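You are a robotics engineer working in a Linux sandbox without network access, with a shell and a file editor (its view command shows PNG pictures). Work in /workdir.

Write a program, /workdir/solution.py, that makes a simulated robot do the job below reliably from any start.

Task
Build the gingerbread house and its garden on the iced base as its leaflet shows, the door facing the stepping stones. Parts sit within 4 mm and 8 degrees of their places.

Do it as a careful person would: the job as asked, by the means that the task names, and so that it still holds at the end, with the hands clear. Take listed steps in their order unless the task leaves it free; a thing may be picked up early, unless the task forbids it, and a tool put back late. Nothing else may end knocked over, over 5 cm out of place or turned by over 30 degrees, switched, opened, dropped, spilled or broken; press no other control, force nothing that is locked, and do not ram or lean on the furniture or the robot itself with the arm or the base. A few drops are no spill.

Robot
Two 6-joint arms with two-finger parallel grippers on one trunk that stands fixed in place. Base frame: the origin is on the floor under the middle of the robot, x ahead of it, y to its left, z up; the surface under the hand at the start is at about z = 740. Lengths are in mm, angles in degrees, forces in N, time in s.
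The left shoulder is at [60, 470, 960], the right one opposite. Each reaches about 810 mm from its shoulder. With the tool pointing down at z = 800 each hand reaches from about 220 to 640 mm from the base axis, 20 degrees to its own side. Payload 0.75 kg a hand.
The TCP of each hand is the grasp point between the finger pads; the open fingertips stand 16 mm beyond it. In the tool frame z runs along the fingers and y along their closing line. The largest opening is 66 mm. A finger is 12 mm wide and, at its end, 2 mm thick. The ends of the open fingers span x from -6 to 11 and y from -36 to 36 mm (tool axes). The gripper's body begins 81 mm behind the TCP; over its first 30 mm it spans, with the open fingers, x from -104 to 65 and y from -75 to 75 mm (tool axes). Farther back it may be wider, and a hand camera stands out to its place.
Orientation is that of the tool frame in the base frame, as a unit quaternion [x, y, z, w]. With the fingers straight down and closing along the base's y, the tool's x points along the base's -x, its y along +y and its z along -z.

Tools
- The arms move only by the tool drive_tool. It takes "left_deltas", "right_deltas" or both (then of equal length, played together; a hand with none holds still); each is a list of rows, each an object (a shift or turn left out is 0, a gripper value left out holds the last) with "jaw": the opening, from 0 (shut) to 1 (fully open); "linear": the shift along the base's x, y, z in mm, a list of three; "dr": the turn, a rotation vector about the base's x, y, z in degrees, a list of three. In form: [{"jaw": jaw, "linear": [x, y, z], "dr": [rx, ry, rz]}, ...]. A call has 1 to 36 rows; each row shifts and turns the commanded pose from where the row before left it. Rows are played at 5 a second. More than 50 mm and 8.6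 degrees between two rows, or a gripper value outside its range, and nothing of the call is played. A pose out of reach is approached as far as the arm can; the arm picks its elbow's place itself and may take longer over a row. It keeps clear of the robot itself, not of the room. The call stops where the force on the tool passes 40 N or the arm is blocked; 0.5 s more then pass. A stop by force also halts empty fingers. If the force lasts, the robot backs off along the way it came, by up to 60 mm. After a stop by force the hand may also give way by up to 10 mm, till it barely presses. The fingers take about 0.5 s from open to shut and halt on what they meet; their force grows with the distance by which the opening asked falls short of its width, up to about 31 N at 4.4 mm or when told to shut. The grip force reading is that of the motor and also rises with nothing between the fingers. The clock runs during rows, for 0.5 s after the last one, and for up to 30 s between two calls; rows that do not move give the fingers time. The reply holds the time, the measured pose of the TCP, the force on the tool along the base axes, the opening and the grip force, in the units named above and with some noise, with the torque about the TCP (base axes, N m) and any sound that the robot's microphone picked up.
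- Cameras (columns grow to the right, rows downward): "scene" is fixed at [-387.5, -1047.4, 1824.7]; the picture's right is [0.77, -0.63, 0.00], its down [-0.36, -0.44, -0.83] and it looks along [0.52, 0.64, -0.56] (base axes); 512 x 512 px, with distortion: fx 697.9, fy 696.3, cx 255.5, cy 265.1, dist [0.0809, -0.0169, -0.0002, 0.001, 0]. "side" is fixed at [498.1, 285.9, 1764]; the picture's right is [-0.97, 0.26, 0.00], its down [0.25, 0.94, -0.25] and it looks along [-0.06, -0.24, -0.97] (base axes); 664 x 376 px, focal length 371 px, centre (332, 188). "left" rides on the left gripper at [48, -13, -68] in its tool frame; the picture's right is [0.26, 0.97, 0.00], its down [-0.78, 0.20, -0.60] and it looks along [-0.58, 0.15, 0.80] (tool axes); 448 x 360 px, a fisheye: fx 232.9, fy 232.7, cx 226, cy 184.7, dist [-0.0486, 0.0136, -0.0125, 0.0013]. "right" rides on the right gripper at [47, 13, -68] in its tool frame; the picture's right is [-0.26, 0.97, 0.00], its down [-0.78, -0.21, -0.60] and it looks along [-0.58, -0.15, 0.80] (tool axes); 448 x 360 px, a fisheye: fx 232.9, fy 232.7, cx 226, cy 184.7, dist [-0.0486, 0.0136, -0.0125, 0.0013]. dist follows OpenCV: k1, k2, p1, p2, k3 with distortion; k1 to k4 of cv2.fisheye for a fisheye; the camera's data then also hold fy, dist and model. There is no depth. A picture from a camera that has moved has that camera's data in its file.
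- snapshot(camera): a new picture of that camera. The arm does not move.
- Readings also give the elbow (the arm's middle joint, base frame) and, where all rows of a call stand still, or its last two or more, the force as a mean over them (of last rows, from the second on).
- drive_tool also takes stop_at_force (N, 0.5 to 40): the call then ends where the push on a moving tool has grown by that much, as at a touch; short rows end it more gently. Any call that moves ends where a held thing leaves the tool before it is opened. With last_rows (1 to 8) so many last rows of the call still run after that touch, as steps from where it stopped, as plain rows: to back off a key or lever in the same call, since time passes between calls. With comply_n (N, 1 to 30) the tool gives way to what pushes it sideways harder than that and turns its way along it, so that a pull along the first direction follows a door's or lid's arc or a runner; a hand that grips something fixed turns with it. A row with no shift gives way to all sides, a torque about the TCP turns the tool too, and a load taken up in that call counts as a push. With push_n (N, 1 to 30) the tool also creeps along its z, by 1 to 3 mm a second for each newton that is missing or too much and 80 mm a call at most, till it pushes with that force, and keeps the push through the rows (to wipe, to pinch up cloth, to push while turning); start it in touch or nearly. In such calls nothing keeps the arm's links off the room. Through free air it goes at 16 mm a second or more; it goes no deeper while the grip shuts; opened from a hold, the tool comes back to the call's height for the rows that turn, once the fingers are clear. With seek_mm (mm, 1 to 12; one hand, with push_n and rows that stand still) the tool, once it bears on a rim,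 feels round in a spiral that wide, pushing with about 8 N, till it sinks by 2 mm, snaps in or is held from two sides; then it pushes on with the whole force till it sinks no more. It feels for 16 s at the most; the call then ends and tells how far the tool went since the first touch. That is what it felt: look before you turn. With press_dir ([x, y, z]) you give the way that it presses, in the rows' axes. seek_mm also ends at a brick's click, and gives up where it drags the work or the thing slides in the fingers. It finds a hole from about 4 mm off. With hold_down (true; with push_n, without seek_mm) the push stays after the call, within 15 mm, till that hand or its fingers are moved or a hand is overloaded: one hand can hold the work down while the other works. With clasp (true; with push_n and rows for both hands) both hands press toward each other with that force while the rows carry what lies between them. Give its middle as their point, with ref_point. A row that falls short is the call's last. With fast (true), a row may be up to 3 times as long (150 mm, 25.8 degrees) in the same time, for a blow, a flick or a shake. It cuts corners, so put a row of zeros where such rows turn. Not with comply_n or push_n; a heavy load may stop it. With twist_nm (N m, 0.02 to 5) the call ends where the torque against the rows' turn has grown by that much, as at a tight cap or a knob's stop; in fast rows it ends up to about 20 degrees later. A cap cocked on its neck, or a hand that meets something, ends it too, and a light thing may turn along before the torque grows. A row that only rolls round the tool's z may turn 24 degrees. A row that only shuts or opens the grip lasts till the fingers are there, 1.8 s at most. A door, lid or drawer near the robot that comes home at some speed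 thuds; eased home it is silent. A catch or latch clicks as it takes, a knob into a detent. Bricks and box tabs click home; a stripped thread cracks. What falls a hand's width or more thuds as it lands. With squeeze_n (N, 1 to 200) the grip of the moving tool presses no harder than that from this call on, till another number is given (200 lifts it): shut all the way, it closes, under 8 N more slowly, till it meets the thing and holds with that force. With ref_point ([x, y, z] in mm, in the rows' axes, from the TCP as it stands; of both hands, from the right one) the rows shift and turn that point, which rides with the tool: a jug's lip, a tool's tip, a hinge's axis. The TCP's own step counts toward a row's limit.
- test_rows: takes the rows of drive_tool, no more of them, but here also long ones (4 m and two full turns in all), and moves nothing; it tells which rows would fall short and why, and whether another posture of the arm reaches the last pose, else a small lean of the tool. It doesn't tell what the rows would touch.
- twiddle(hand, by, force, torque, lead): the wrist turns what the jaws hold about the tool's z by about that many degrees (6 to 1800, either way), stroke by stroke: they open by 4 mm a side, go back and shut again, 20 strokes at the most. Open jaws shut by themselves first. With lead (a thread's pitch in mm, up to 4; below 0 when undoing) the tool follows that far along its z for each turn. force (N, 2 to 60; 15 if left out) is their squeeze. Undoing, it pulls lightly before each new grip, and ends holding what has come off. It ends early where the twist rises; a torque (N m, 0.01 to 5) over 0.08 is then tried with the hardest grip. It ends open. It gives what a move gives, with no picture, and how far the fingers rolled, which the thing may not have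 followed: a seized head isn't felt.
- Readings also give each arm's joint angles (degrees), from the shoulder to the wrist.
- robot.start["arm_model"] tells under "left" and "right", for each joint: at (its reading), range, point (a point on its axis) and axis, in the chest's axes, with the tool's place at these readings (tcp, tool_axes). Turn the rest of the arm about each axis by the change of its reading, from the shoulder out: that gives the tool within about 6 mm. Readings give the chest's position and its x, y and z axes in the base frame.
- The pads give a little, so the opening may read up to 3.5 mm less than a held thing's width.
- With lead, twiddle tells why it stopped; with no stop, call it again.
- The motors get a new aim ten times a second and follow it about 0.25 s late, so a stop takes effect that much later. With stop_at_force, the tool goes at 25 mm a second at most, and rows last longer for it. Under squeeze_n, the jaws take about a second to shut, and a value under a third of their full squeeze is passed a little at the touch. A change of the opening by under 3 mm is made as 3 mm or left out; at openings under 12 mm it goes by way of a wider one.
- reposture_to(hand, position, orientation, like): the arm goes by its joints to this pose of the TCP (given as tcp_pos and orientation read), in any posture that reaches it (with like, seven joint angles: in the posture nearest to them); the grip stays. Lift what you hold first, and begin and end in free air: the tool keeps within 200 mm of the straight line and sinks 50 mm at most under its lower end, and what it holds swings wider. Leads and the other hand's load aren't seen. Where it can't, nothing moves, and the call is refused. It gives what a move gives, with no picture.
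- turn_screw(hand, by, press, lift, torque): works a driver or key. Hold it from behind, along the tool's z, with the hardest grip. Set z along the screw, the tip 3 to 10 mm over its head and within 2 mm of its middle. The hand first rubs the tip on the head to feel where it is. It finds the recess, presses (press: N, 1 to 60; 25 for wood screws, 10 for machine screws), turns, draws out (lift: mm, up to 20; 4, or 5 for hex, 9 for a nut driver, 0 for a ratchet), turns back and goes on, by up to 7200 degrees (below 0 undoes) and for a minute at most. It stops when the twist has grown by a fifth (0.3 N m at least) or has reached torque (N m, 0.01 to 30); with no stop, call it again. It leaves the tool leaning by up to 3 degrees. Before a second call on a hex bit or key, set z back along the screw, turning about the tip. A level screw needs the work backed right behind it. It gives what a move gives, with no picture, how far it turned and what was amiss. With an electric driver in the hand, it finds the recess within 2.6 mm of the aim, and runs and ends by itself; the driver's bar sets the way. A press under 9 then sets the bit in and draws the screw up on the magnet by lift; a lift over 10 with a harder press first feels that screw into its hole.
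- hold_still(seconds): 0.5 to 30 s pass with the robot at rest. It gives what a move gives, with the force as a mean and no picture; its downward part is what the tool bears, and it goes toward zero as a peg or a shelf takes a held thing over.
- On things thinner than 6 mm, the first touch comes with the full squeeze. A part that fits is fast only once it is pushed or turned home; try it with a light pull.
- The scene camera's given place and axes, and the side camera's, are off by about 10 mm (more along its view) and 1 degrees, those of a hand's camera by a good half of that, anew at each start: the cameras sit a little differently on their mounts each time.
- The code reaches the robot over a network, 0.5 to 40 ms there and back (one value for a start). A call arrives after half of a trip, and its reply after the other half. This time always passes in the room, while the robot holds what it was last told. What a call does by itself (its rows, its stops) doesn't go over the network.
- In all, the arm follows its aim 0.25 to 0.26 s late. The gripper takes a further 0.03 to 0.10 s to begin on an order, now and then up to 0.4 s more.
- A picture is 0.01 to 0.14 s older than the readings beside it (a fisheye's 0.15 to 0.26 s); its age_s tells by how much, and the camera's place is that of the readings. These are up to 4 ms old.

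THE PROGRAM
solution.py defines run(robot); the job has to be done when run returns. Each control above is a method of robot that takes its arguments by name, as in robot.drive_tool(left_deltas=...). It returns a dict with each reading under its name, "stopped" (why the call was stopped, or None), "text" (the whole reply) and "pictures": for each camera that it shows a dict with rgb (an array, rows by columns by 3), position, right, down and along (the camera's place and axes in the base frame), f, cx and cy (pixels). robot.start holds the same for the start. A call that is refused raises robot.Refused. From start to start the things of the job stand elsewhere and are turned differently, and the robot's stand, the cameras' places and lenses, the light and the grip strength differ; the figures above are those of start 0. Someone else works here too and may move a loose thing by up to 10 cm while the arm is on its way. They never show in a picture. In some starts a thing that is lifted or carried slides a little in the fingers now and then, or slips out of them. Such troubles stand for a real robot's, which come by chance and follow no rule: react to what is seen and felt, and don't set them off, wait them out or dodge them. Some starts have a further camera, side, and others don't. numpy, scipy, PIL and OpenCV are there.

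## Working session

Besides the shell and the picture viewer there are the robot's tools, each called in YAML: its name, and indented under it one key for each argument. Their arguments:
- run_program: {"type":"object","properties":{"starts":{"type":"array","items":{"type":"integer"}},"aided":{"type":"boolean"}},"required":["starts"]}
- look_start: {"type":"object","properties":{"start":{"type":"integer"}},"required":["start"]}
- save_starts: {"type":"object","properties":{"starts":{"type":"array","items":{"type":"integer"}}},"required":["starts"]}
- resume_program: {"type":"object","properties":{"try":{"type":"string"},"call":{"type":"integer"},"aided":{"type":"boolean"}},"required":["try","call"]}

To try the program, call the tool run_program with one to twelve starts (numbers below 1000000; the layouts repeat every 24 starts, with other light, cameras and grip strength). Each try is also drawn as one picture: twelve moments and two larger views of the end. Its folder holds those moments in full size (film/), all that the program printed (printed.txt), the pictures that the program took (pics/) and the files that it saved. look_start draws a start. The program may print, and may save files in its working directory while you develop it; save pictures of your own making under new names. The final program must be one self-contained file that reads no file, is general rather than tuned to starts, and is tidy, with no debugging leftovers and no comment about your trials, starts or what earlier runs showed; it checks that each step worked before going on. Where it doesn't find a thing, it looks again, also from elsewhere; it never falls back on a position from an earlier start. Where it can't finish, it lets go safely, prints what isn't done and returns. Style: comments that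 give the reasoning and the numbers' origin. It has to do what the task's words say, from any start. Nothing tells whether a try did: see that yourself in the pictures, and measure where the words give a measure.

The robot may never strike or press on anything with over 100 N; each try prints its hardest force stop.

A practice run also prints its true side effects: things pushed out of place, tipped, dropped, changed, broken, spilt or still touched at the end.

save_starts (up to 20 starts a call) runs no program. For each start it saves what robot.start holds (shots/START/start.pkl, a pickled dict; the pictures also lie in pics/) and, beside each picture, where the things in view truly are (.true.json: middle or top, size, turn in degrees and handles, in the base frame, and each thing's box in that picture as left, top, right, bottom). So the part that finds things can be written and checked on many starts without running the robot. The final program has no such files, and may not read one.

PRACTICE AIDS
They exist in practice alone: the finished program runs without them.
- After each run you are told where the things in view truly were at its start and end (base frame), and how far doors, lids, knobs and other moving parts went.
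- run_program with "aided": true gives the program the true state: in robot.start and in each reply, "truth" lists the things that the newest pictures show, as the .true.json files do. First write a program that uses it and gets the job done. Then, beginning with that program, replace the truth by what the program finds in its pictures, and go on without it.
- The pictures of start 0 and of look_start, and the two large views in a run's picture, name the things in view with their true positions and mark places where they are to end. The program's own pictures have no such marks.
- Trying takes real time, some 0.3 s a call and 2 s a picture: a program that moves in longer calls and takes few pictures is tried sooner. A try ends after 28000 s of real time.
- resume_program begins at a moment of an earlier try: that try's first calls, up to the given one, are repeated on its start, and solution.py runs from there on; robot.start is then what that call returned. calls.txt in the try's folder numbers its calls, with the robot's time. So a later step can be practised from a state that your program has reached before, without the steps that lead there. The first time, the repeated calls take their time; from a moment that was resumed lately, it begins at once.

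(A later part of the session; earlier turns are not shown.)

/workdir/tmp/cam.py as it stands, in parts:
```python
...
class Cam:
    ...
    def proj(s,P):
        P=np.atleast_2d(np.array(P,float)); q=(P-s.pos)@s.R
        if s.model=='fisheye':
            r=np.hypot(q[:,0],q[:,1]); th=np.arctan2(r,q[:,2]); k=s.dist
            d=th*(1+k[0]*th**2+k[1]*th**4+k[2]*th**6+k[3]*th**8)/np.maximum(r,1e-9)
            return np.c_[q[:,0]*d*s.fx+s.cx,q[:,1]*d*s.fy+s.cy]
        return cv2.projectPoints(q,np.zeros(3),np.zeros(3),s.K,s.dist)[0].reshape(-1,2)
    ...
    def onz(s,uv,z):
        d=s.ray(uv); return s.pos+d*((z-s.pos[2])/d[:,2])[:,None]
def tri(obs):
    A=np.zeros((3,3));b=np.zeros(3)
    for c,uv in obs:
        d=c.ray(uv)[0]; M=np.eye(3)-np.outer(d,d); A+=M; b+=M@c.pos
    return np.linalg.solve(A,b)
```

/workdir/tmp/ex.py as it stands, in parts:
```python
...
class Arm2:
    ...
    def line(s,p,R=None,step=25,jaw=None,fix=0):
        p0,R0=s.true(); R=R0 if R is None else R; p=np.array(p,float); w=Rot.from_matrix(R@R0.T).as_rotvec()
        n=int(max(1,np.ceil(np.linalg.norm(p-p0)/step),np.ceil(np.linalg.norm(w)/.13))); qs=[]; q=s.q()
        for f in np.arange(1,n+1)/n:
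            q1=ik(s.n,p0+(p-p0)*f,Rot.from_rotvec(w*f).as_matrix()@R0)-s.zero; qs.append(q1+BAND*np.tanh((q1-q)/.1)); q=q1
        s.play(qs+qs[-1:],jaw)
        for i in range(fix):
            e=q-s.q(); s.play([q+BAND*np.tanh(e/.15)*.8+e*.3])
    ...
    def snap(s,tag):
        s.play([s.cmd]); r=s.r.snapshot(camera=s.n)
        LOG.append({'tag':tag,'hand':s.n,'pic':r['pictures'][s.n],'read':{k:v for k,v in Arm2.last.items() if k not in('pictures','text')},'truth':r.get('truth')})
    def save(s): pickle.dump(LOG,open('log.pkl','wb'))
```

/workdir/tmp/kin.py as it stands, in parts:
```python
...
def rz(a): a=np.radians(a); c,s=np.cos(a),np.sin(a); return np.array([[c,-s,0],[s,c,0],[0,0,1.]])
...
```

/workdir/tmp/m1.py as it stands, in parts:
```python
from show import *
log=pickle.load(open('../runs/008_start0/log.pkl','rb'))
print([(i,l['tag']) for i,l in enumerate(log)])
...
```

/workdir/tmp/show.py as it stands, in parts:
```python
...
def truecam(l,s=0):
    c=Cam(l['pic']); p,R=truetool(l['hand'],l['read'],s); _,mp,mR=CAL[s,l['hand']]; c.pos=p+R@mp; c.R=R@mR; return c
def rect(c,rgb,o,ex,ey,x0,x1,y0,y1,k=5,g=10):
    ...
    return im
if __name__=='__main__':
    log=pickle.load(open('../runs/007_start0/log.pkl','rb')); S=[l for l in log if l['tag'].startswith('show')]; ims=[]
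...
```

View /workdir/tmp/a.png

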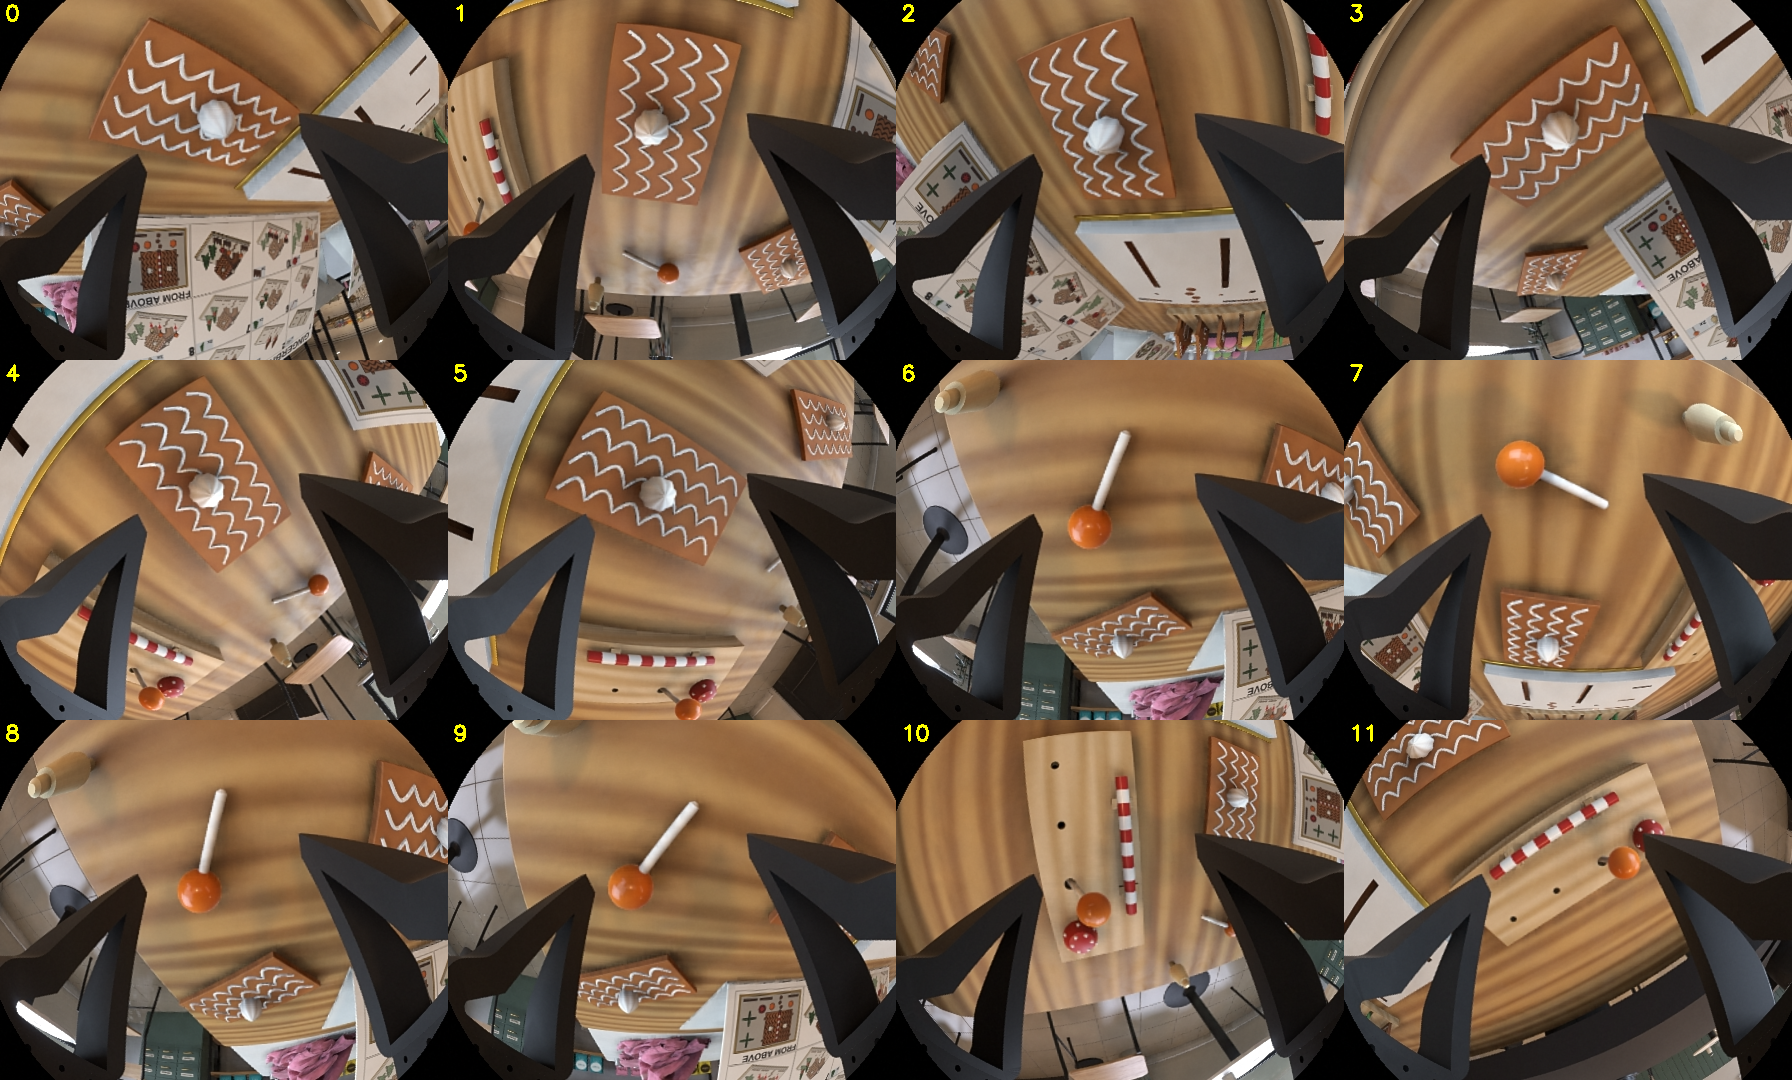

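View /workdir/tmp/b.png

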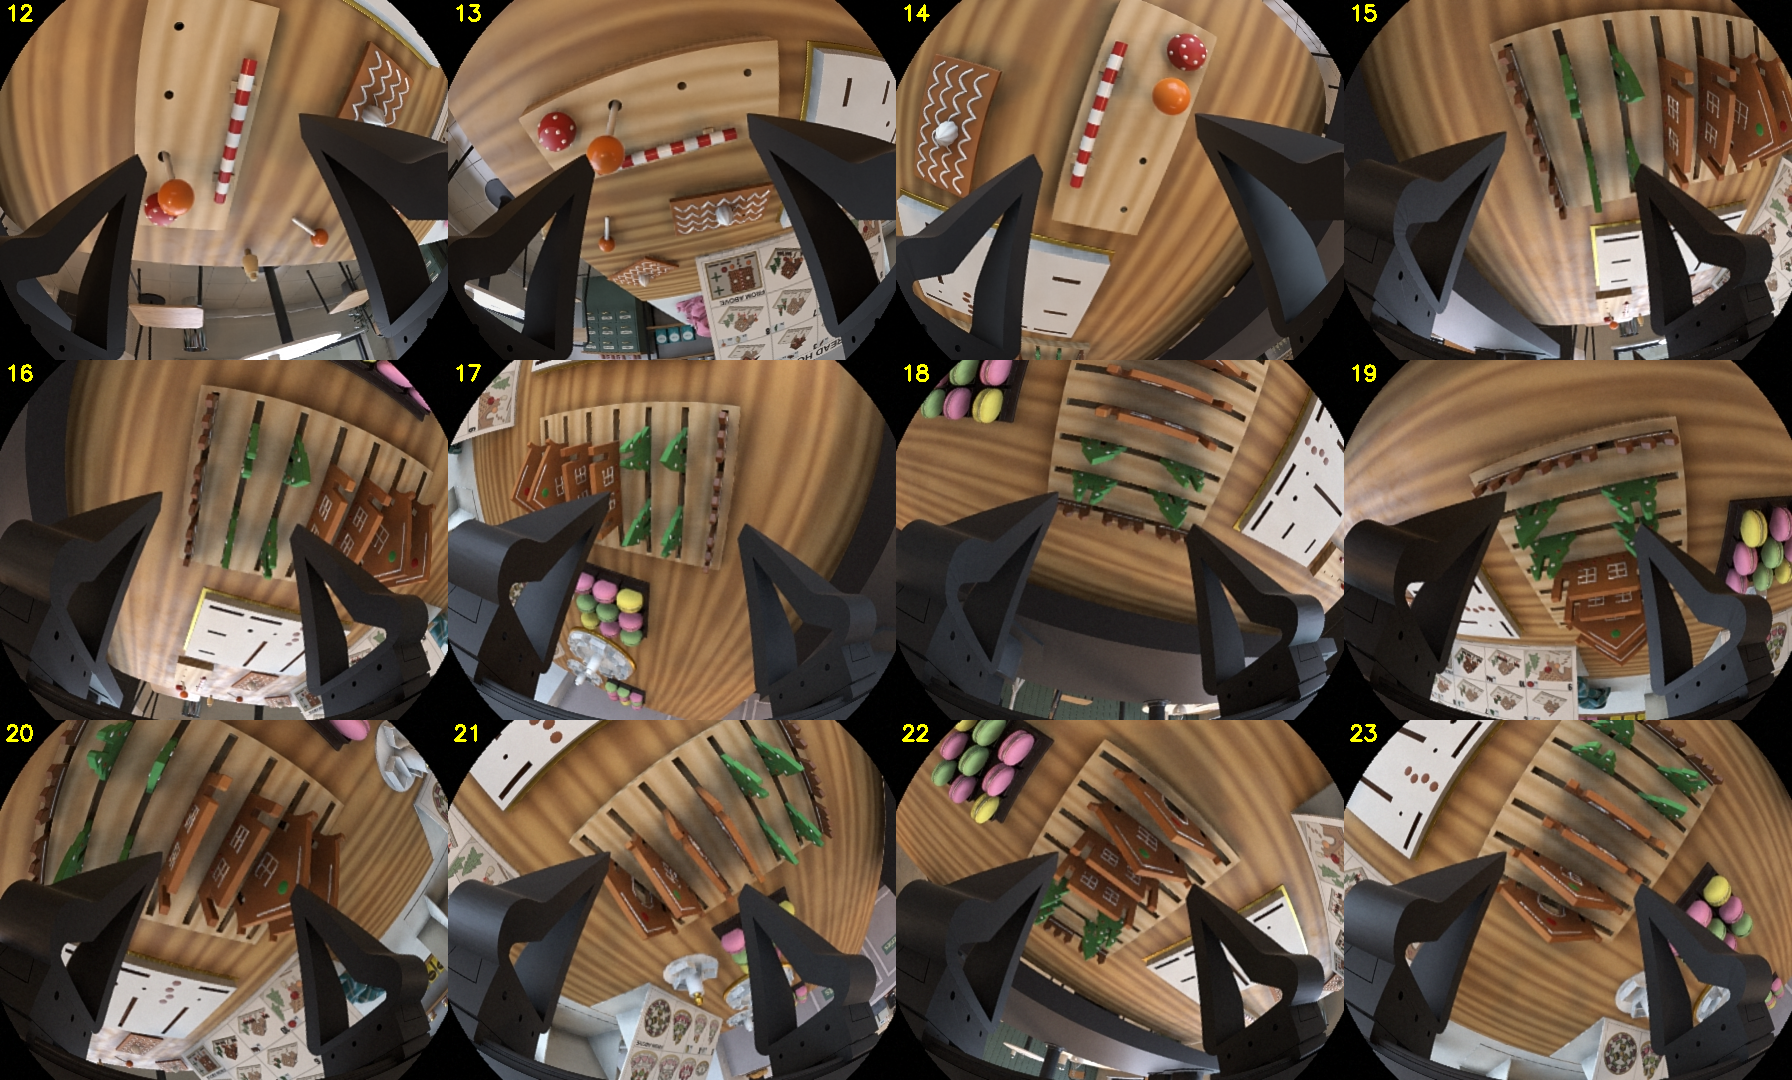

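```bash
cd /workdir/tmp; cat > m2.py <<'E'
from show import *
log=pickle.load(open('../runs/008_start0/log.pkl','rb'))
def crop(i,u,v,h=45,k=5):
    im=log[i]['pic']['rgb'][...,::-1]; im=np.pad(im,((h,h),(h,h),(0,0)))[v:v+2*h,u:u+2*h]
    im=cv2.resize(im,None,fx=k,fy=k,interpolation=cv2.INTER_CUBIC)
    for a in range(u-h,u+h):
        if a%10==0: cv2.putText(im,str(a),(int((a-u+h+.5)*k)-10,10),0,.35,(0,255,255)); cv2.line(im,(int((a-u+h+.5)*k),12),(int((a-u+h+.5)*k),18),(0,255,255))
    for a in range(v-h,v+h):
        if a%10==0: cv2.putText(im,str(a),(0,int((a-v+h+.5)*k)+3),0,.35,(0,255,255)); cv2.line(im,(22,int((a-v+h+.5)*k)),(28,int((a-v+h+.5)*k)),(0,255,255))
    cv2.putText(im,str(i),(400,440),0,.7,(0,255,255),2)
    return im
if __name__=='__main__':
  ims=[crop(6,68,35),crop(7,365,62),crop(8,60,55),crop(1,148,292),crop(10,283,255),crop(12,250,262),crop(6,224,282),crop(8,256,282),crop(9,180,278),crop(7,205,287),crop(13,112,132),crop(14,290,52)]
  cv2.imwrite('a.png',np.vstack([np.hstack(ims[i:i+4]) for i in range(0,12,4)]))
E
python3 m2.py
```

```text
(no output)
```

View /workdir/tmp/a.png

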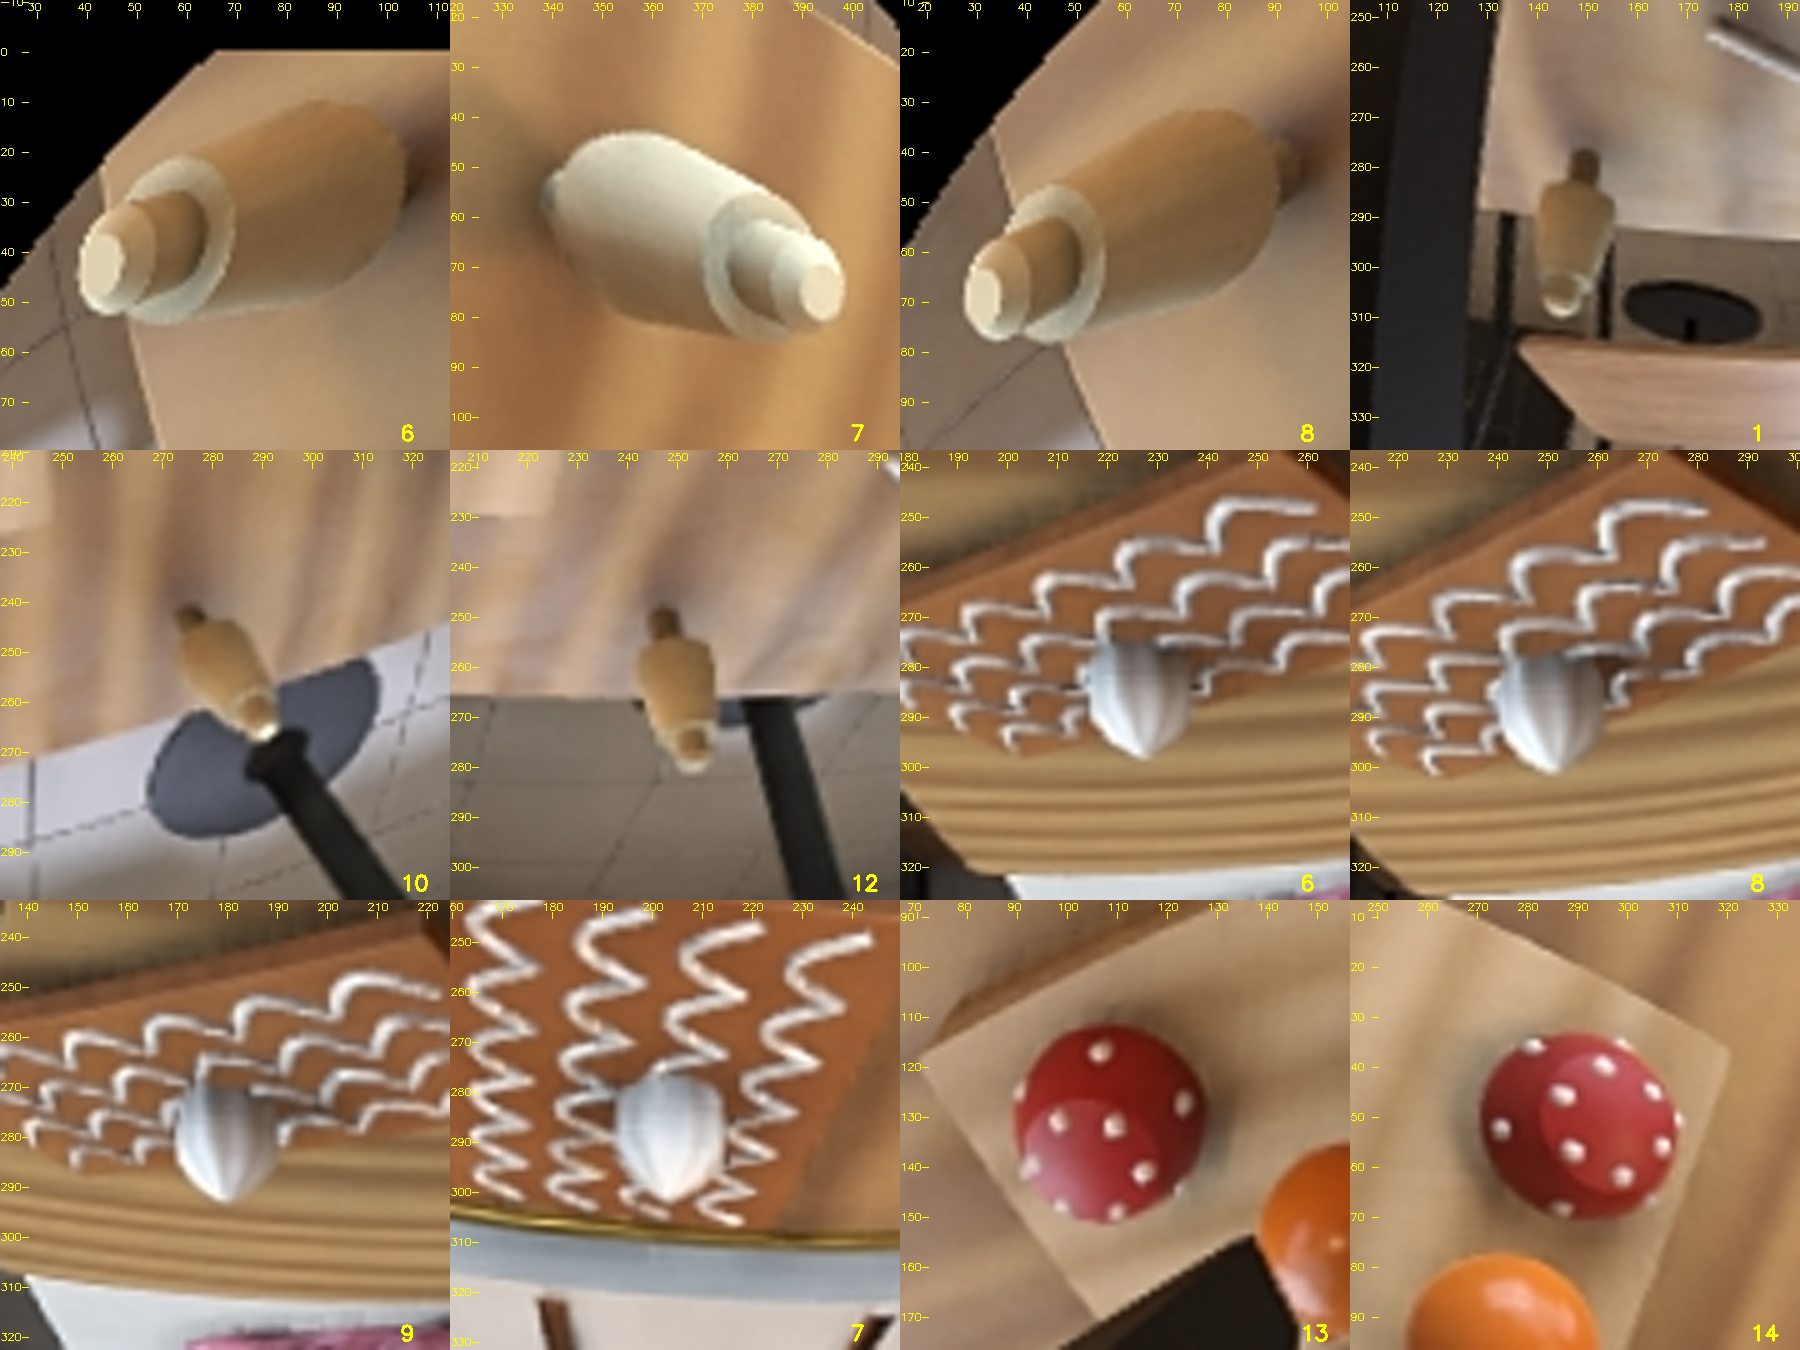

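```bash
cd /workdir/tmp; cat > m3.py <<'E'
from show import *
np.set_printoptions(precision=1,suppress=True)
log=pickle.load(open('../runs/008_start0/log.pkl','rb')); C=[truecam(l) for l in log]
T=lambda o:tri([(C[i],uv) for i,uv in o])
tip=T([(6,(43,43.5)),(7,(393.5,74.5)),(8,(31.5,69)),(10,(291,265.5)),(12,(253.5,280))]); print('stem top',tip)
print('foot',T([(1,(149.5,277.5)),(10,(275,242)),(12,(247,249.5))]))
kn=T([(6,(227.5,297.5)),(8,(251.5,300.5)),(9,(179.5,292)),(7,(203,301))]); print('knob',kn)
cap=T([(13,(104,138)),(14,(295.5,50))]); print('cap',cap)
def side(i,p,w,z0,z1,k=8):
    c=C[i]; d=p-c.pos; d[2]=0; d/=np.linalg.norm(d); ex=np.array([d[1],-d[0],0])
    return rect(c,log[i]['pic']['rgb'],np.array([p[0],p[1],740]),ex,np.array([0,0,1.]),-w,w,z0,z1,k,5)
a=[side(i,tip,18,-5,55) for i in (6,7,8,1,12,10)]
b=[side(i,kn,18,-5,55) for i in (6,7,8,9)]+[side(i,cap,18,-5,55) for i in (4,5)]
cv2.imwrite('a.png',np.vstack([np.hstack(a),np.hstack(b)]))
ex,ey=np.eye(3)[:2]
R=rz(-6)
a=[rect(C[i],log[i]['pic']['rgb'],np.array([557,-132,746.]),R[:,0],R[:,1],-50,50,-75,75,5) for i in (1,2,4)]
cv2.imwrite('b.png',np.hstack(a))
E
python3 m3.py
```

```text
stem top [ 482.9 -324.6  782.6]
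foot [ 483.  -322.9  740.3]
knob [ 545.  -273.8  825.4]
cap [ 383.8 -246.5  771.5]
```

View /workdir/tmp/a.png

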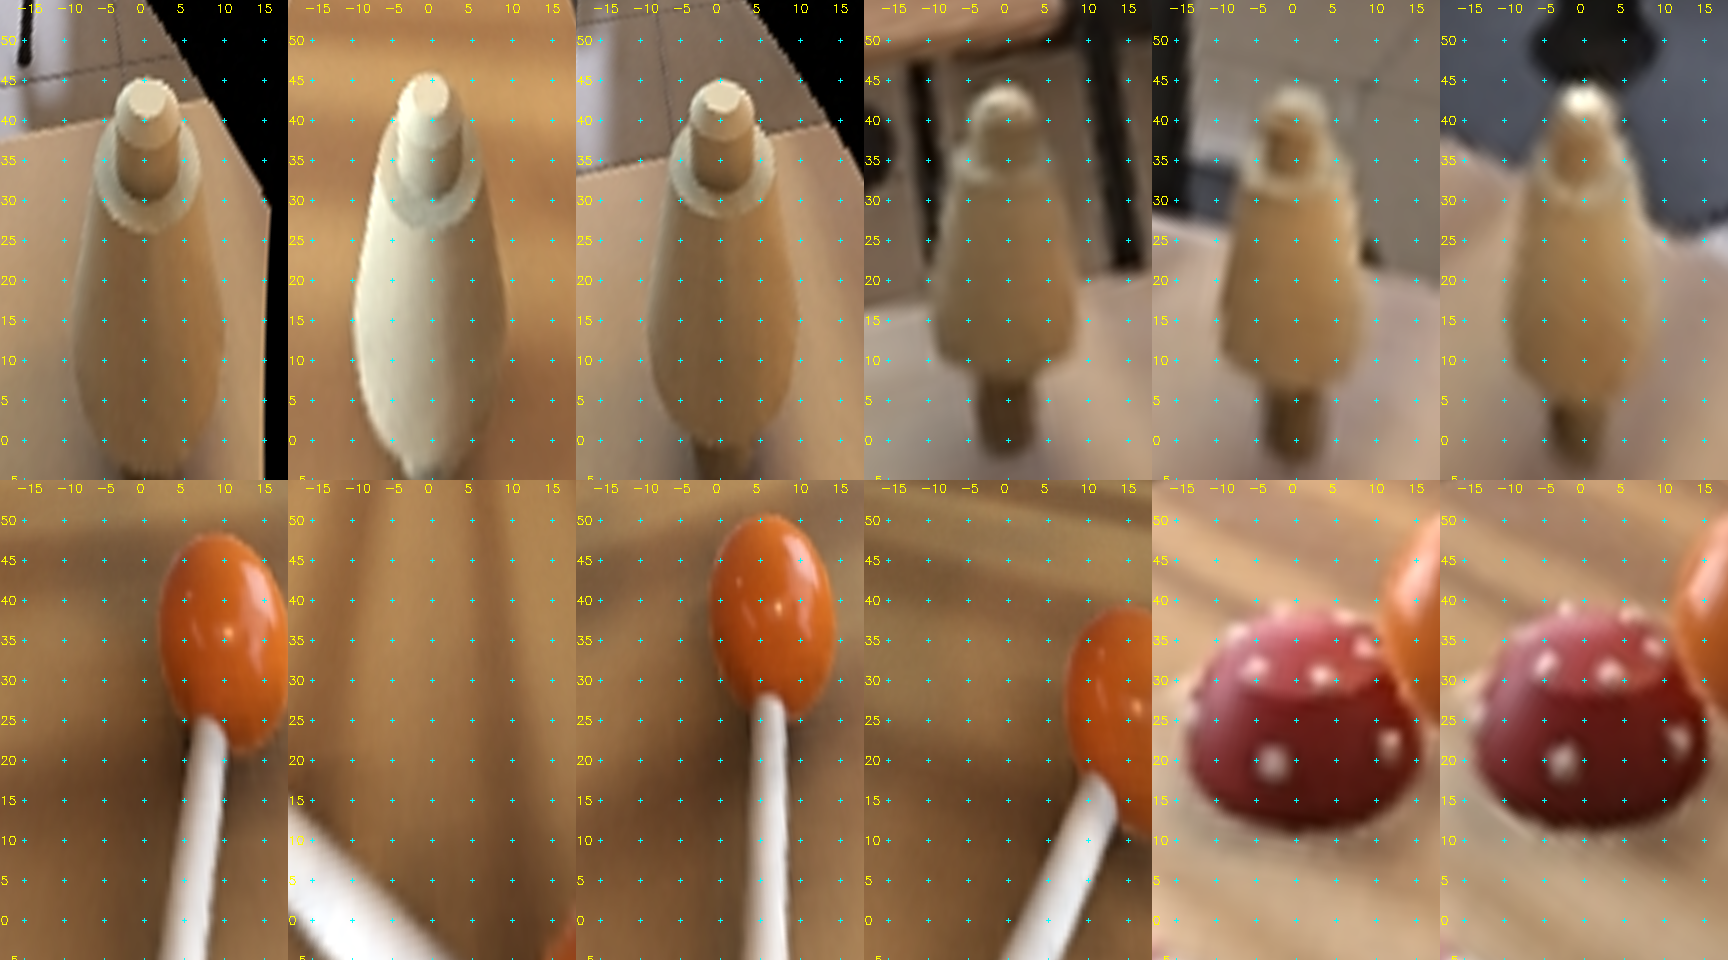

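View /workdir/tmp/b.png

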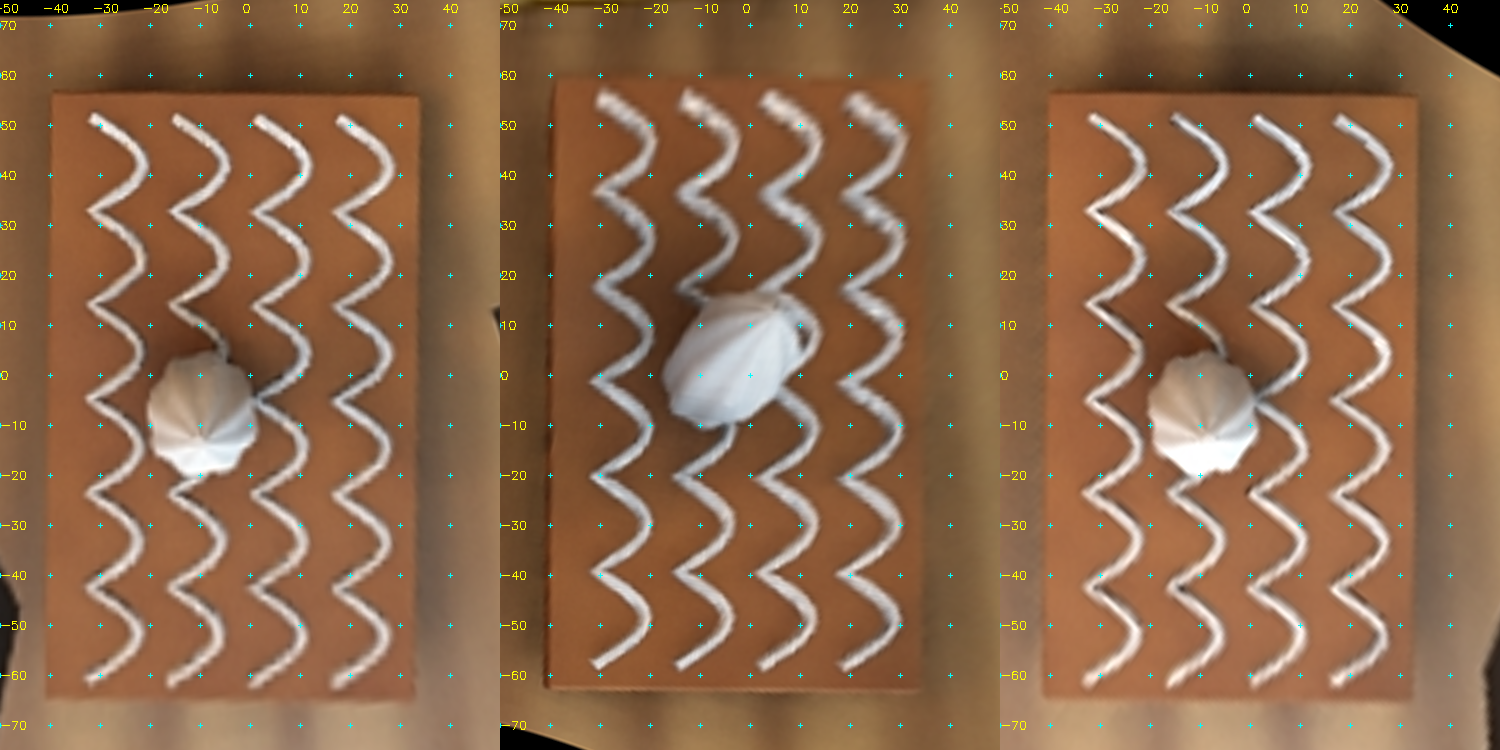

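```bash
cd /workdir/tmp; cat > m4.py <<'E'
from show import *
np.set_printoptions(precision=1,suppress=True)
log=pickle.load(open('../runs/008_start0/log.pkl','rb')); C=[truecam(l) for l in log]
T=lambda o:tri([(C[i],uv) for i,uv in o])
kn=T([(6,(227.5,297.5)),(8,(251.5,300.5)),(1,(203,131)),(4,(208,131)),(3,(217,133)),(5,(211,135))]); print('knob',kn)
cap=T([(13,(104,138)),(14,(295.5,50))]); print('cap',cap)
def side(i,p,w,z0,z1,k=8):
    c=C[i]; d=p-c.pos; d[2]=0; d/=np.linalg.norm(d); ex=np.array([d[1],-d[0],0])
    return rect(c,log[i]['pic']['rgb'],np.array([p[0],p[1],740]),ex,np.array([0,0,1.]),-w,w,z0,z1,k,5)
b=[side(i,kn,18,-5,40) for i in (6,7,12,13,10,14)]
ex,ey=np.eye(3)[:2]
a=[rect(C[i],log[i]['pic']['rgb'],np.array([410,-160,z]),ex,ey,-54,54,-115,105,4) for i,z in ((10,756),(12,756),(14,756),(13,756))]
cv2.imwrite('a.png',np.vstack([np.hstack(b),np.hstack(a)]))
print(T([(10,(160,45)),(11,(169.5,199)),(12,(179,26.5)),(13,(299,73)),(14,(228,209.5))]),T([(10,(165,105.5)),(11,(212.5,171)),(12,(169,94.5)),(13,(233.5,86)),(14,(247,161))]))
print('ball',T([(10,(197,189)),(11,(280.5,143)),(12,(175.5,197)),(13,(157.5,154)),(14,(275.5,96))]))
print('stick',T([(10,(225,56)),(11,(149,156)),(12,(250,58)),(13,(287,133)),(14,(181,187))]),T([(10,(234.5,193)),(11,(272,76)),(12,(220,202)),(14,(224,42))]))
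E
python3 m4.py
```

```text
knob [ 545.8 -176.4  790.9]
cap [ 383.8 -246.5  771.5]
[ 381.4 -107.9  760.3] [ 381.9 -153.4  759.8]
ball [ 394.4 -207.   794.4]
stick [ 426.5 -121.1  765.2] [ 429.7 -232.   764.1]
```

View /workdir/tmp/a.png

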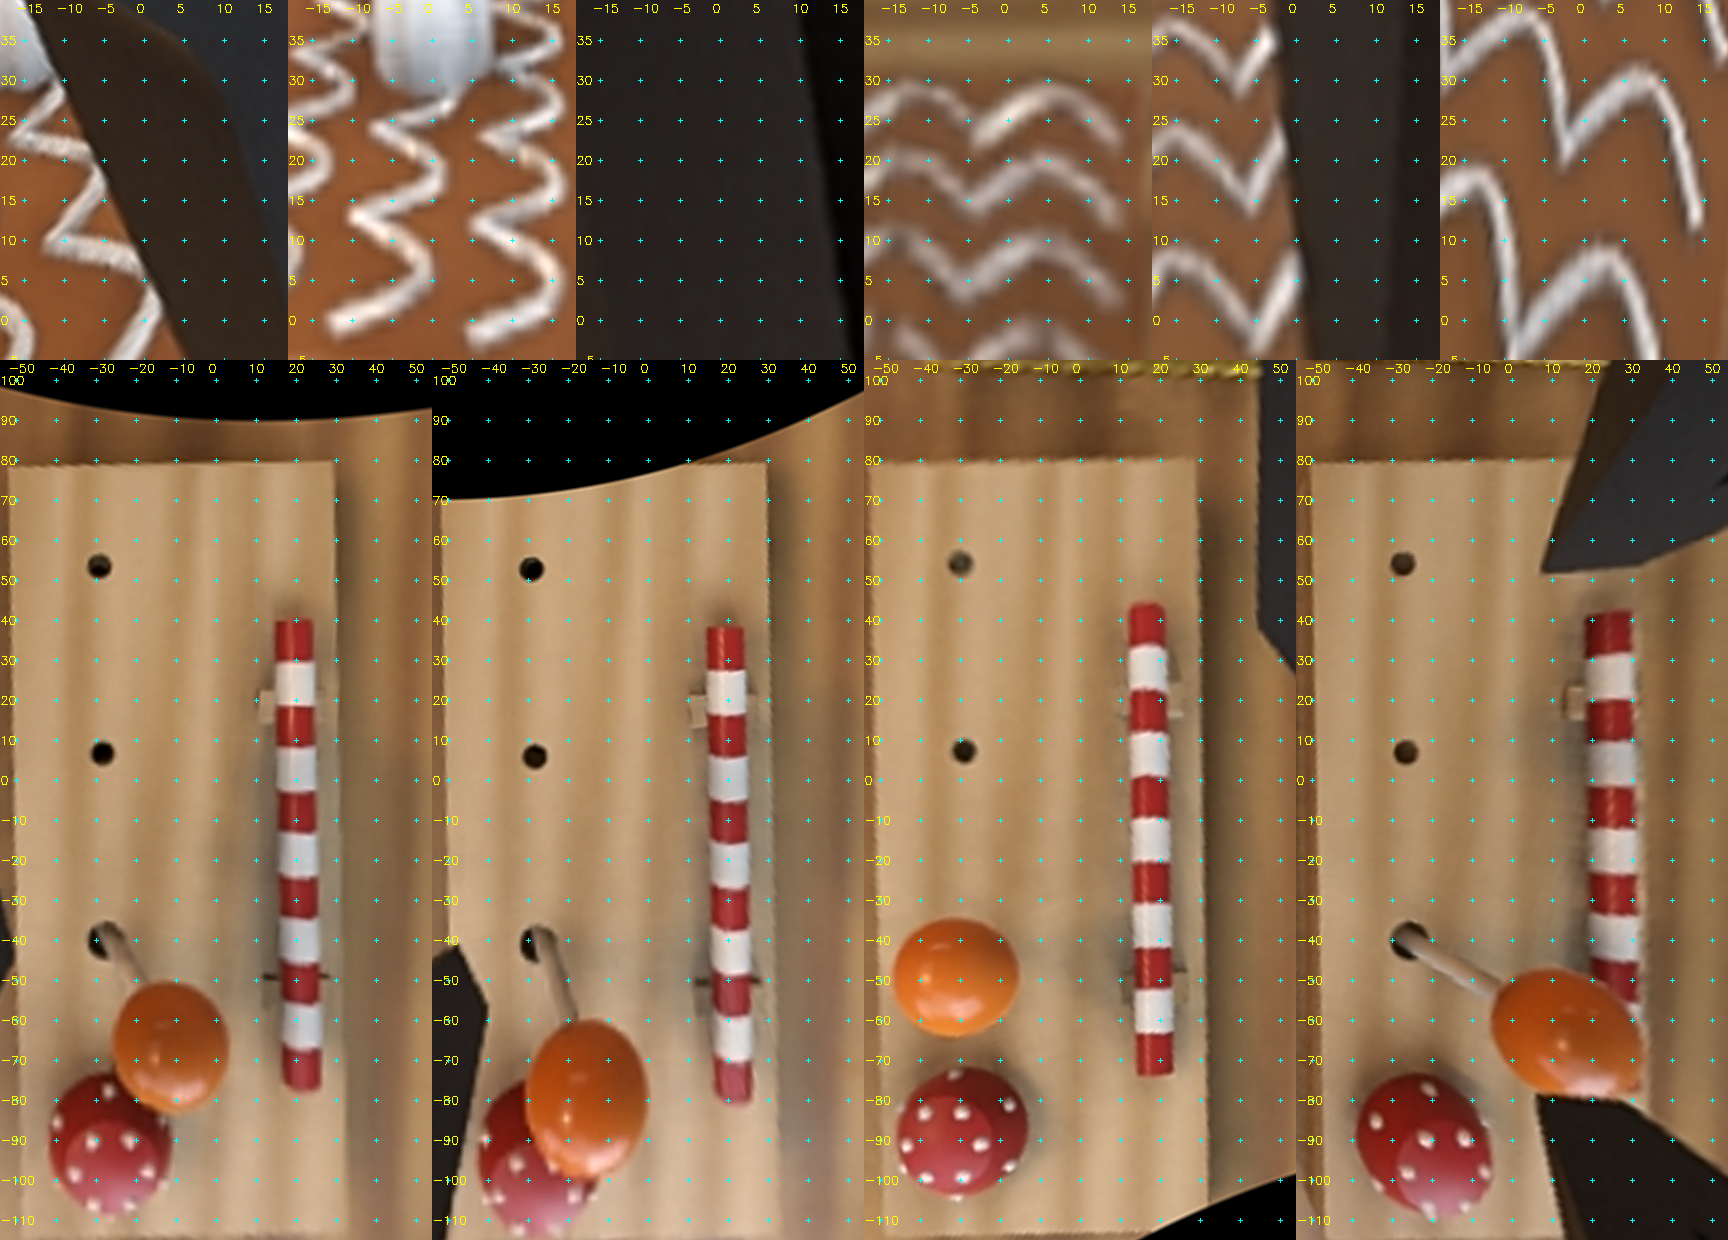

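```bash
cd /workdir/tmp; cat > m4.py <<'E'
from show import *
np.set_printoptions(precision=1,suppress=True)
log=pickle.load(open('../runs/008_start0/log.pkl','rb')); C=[truecam(l) for l in log]
T=lambda o:tri([(C[i],uv) for i,uv in o])
kn=T([(7,(203,301)),(1,(203,131)),(4,(208,131)),(3,(217,133)),(5,(211,135))]); print('knob',kn)
kn2=C[6].onz((227.5,297.5),kn[2])[0]; print(kn2)
def side(i,p,w,z0,z1,k=8):
    c=C[i]; d=p-c.pos; print(i,'elev',np.degrees(np.arctan2(-d[2],np.hypot(*d[:2]))).round()); d[2]=0; d/=np.linalg.norm(d); ex=np.array([d[1],-d[0],0])
    return rect(c,log[i]['pic']['rgb'],np.array([p[0],p[1],740]),ex,np.array([0,0,1.]),-w,w,z0,z1,k,5)
b=[side(i,kn,18,-5,40) for i in (7,13,10,14)]+[side(i,kn2,18,-5,40) for i in (6,1)]
R=rz(-86+90); ex,ey=R[:,0],R[:,1]
a=[rect(C[i],log[i]['pic']['rgb'],np.array([463,319,z]),ex,ey,-162,162,-120,120,8/3,20) for i,z in ((17,755),(23,755))]
cv2.imwrite('a.png',np.vstack([np.hstack(b),np.hstack(a)[:,:1728]]))
print('rack corners',T([(15,(147,43)),(16,(201,25)),(17,(262,208)),(19,(332,57))]),T([(16,(186,206)),(17,(292,45)),(19,(128,113))]))
print('roof corners',T([(1,(169,23)),(4,(108,82)),(2,(279,197))]),T([(1,(293,43)),(4,(201,17)),(2,(195,200))]))
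E
python3 m4.py
```

```text
knob [ 545.9 -132.7  766.4]
[ 708.2 -283.8  766.4]
7 elev 25.0
13 elev 30.0
10 elev 44.0
14 elev 52.0
6 elev 20.0
1 elev 25.0
rack corners [318.3 404.1 757.8] [334.3 204.2 754.4]
roof corners [525.  -71.4 747.5] [592.9 -79.  749.3]
```

View /workdir/tmp/a.png

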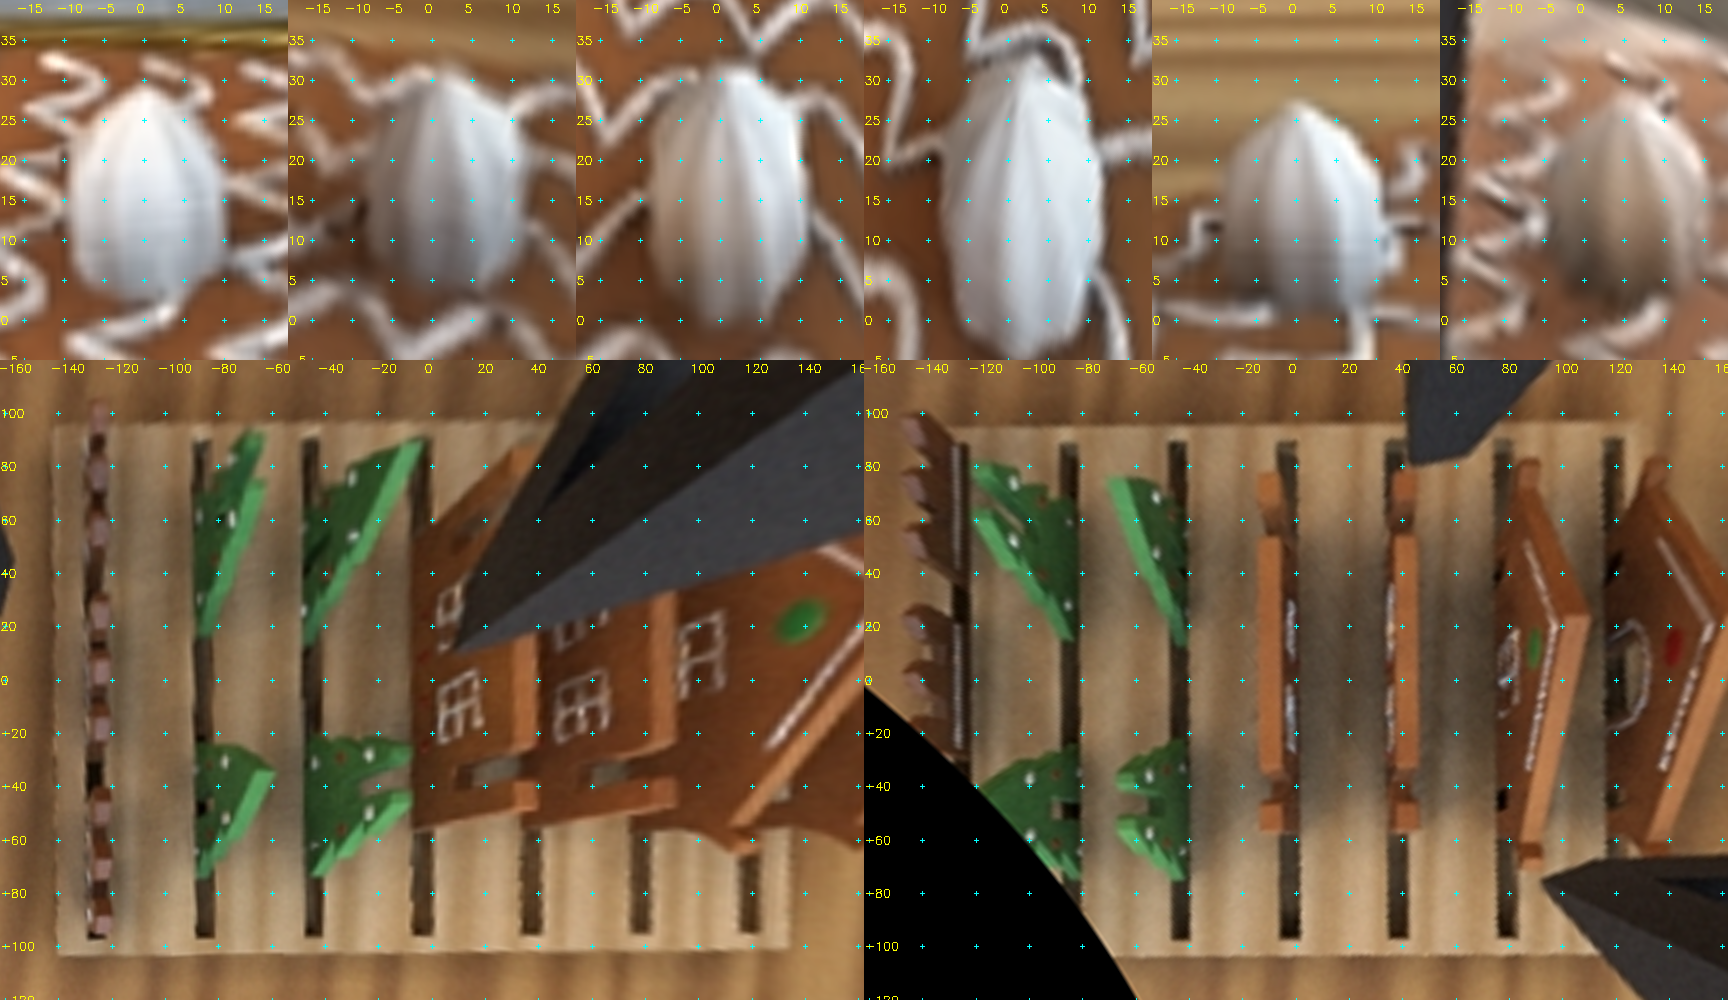

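```bash
cd /workdir/tmp
cat > m5.py <<'E'
from cam import *
import sys
ims=[]
for s in range(24):
    st=pickle.load(open(f'../shots/{s}/start.pkl','rb')); p=st['pictures']['side']; c=Cam(p); k=.42
    a,b=np.meshgrid(np.arange(560,-560,-1/k),np.arange(860,120,-1/k)); m=c.proj(np.stack([b,a,a*0+750],-1).reshape(-1,3)).reshape(*a.shape,2).astype(np.float32)
    im=cv2.remap(p['rgb'],m[...,0],m[...,1],cv2.INTER_CUBIC)[...,::-1].copy()
    px=lambda x,y:(int((560-y)*k),int((860-x)*k))
    for y in(470,-470): cv2.circle(im,px(60,y),int(600*k),(255,255,0),1)
    cv2.putText(im,str(s),(5,20),0,.7,(0,255,255),2); ims.append(im)
for j,f in enumerate('ab'): cv2.imwrite(f+'.png',np.vstack([np.hstack(ims[12*j+i:12*j+i+4]) for i in range(0,12,4)]))
E
python3 m5.py
```

```text
(no output)
```

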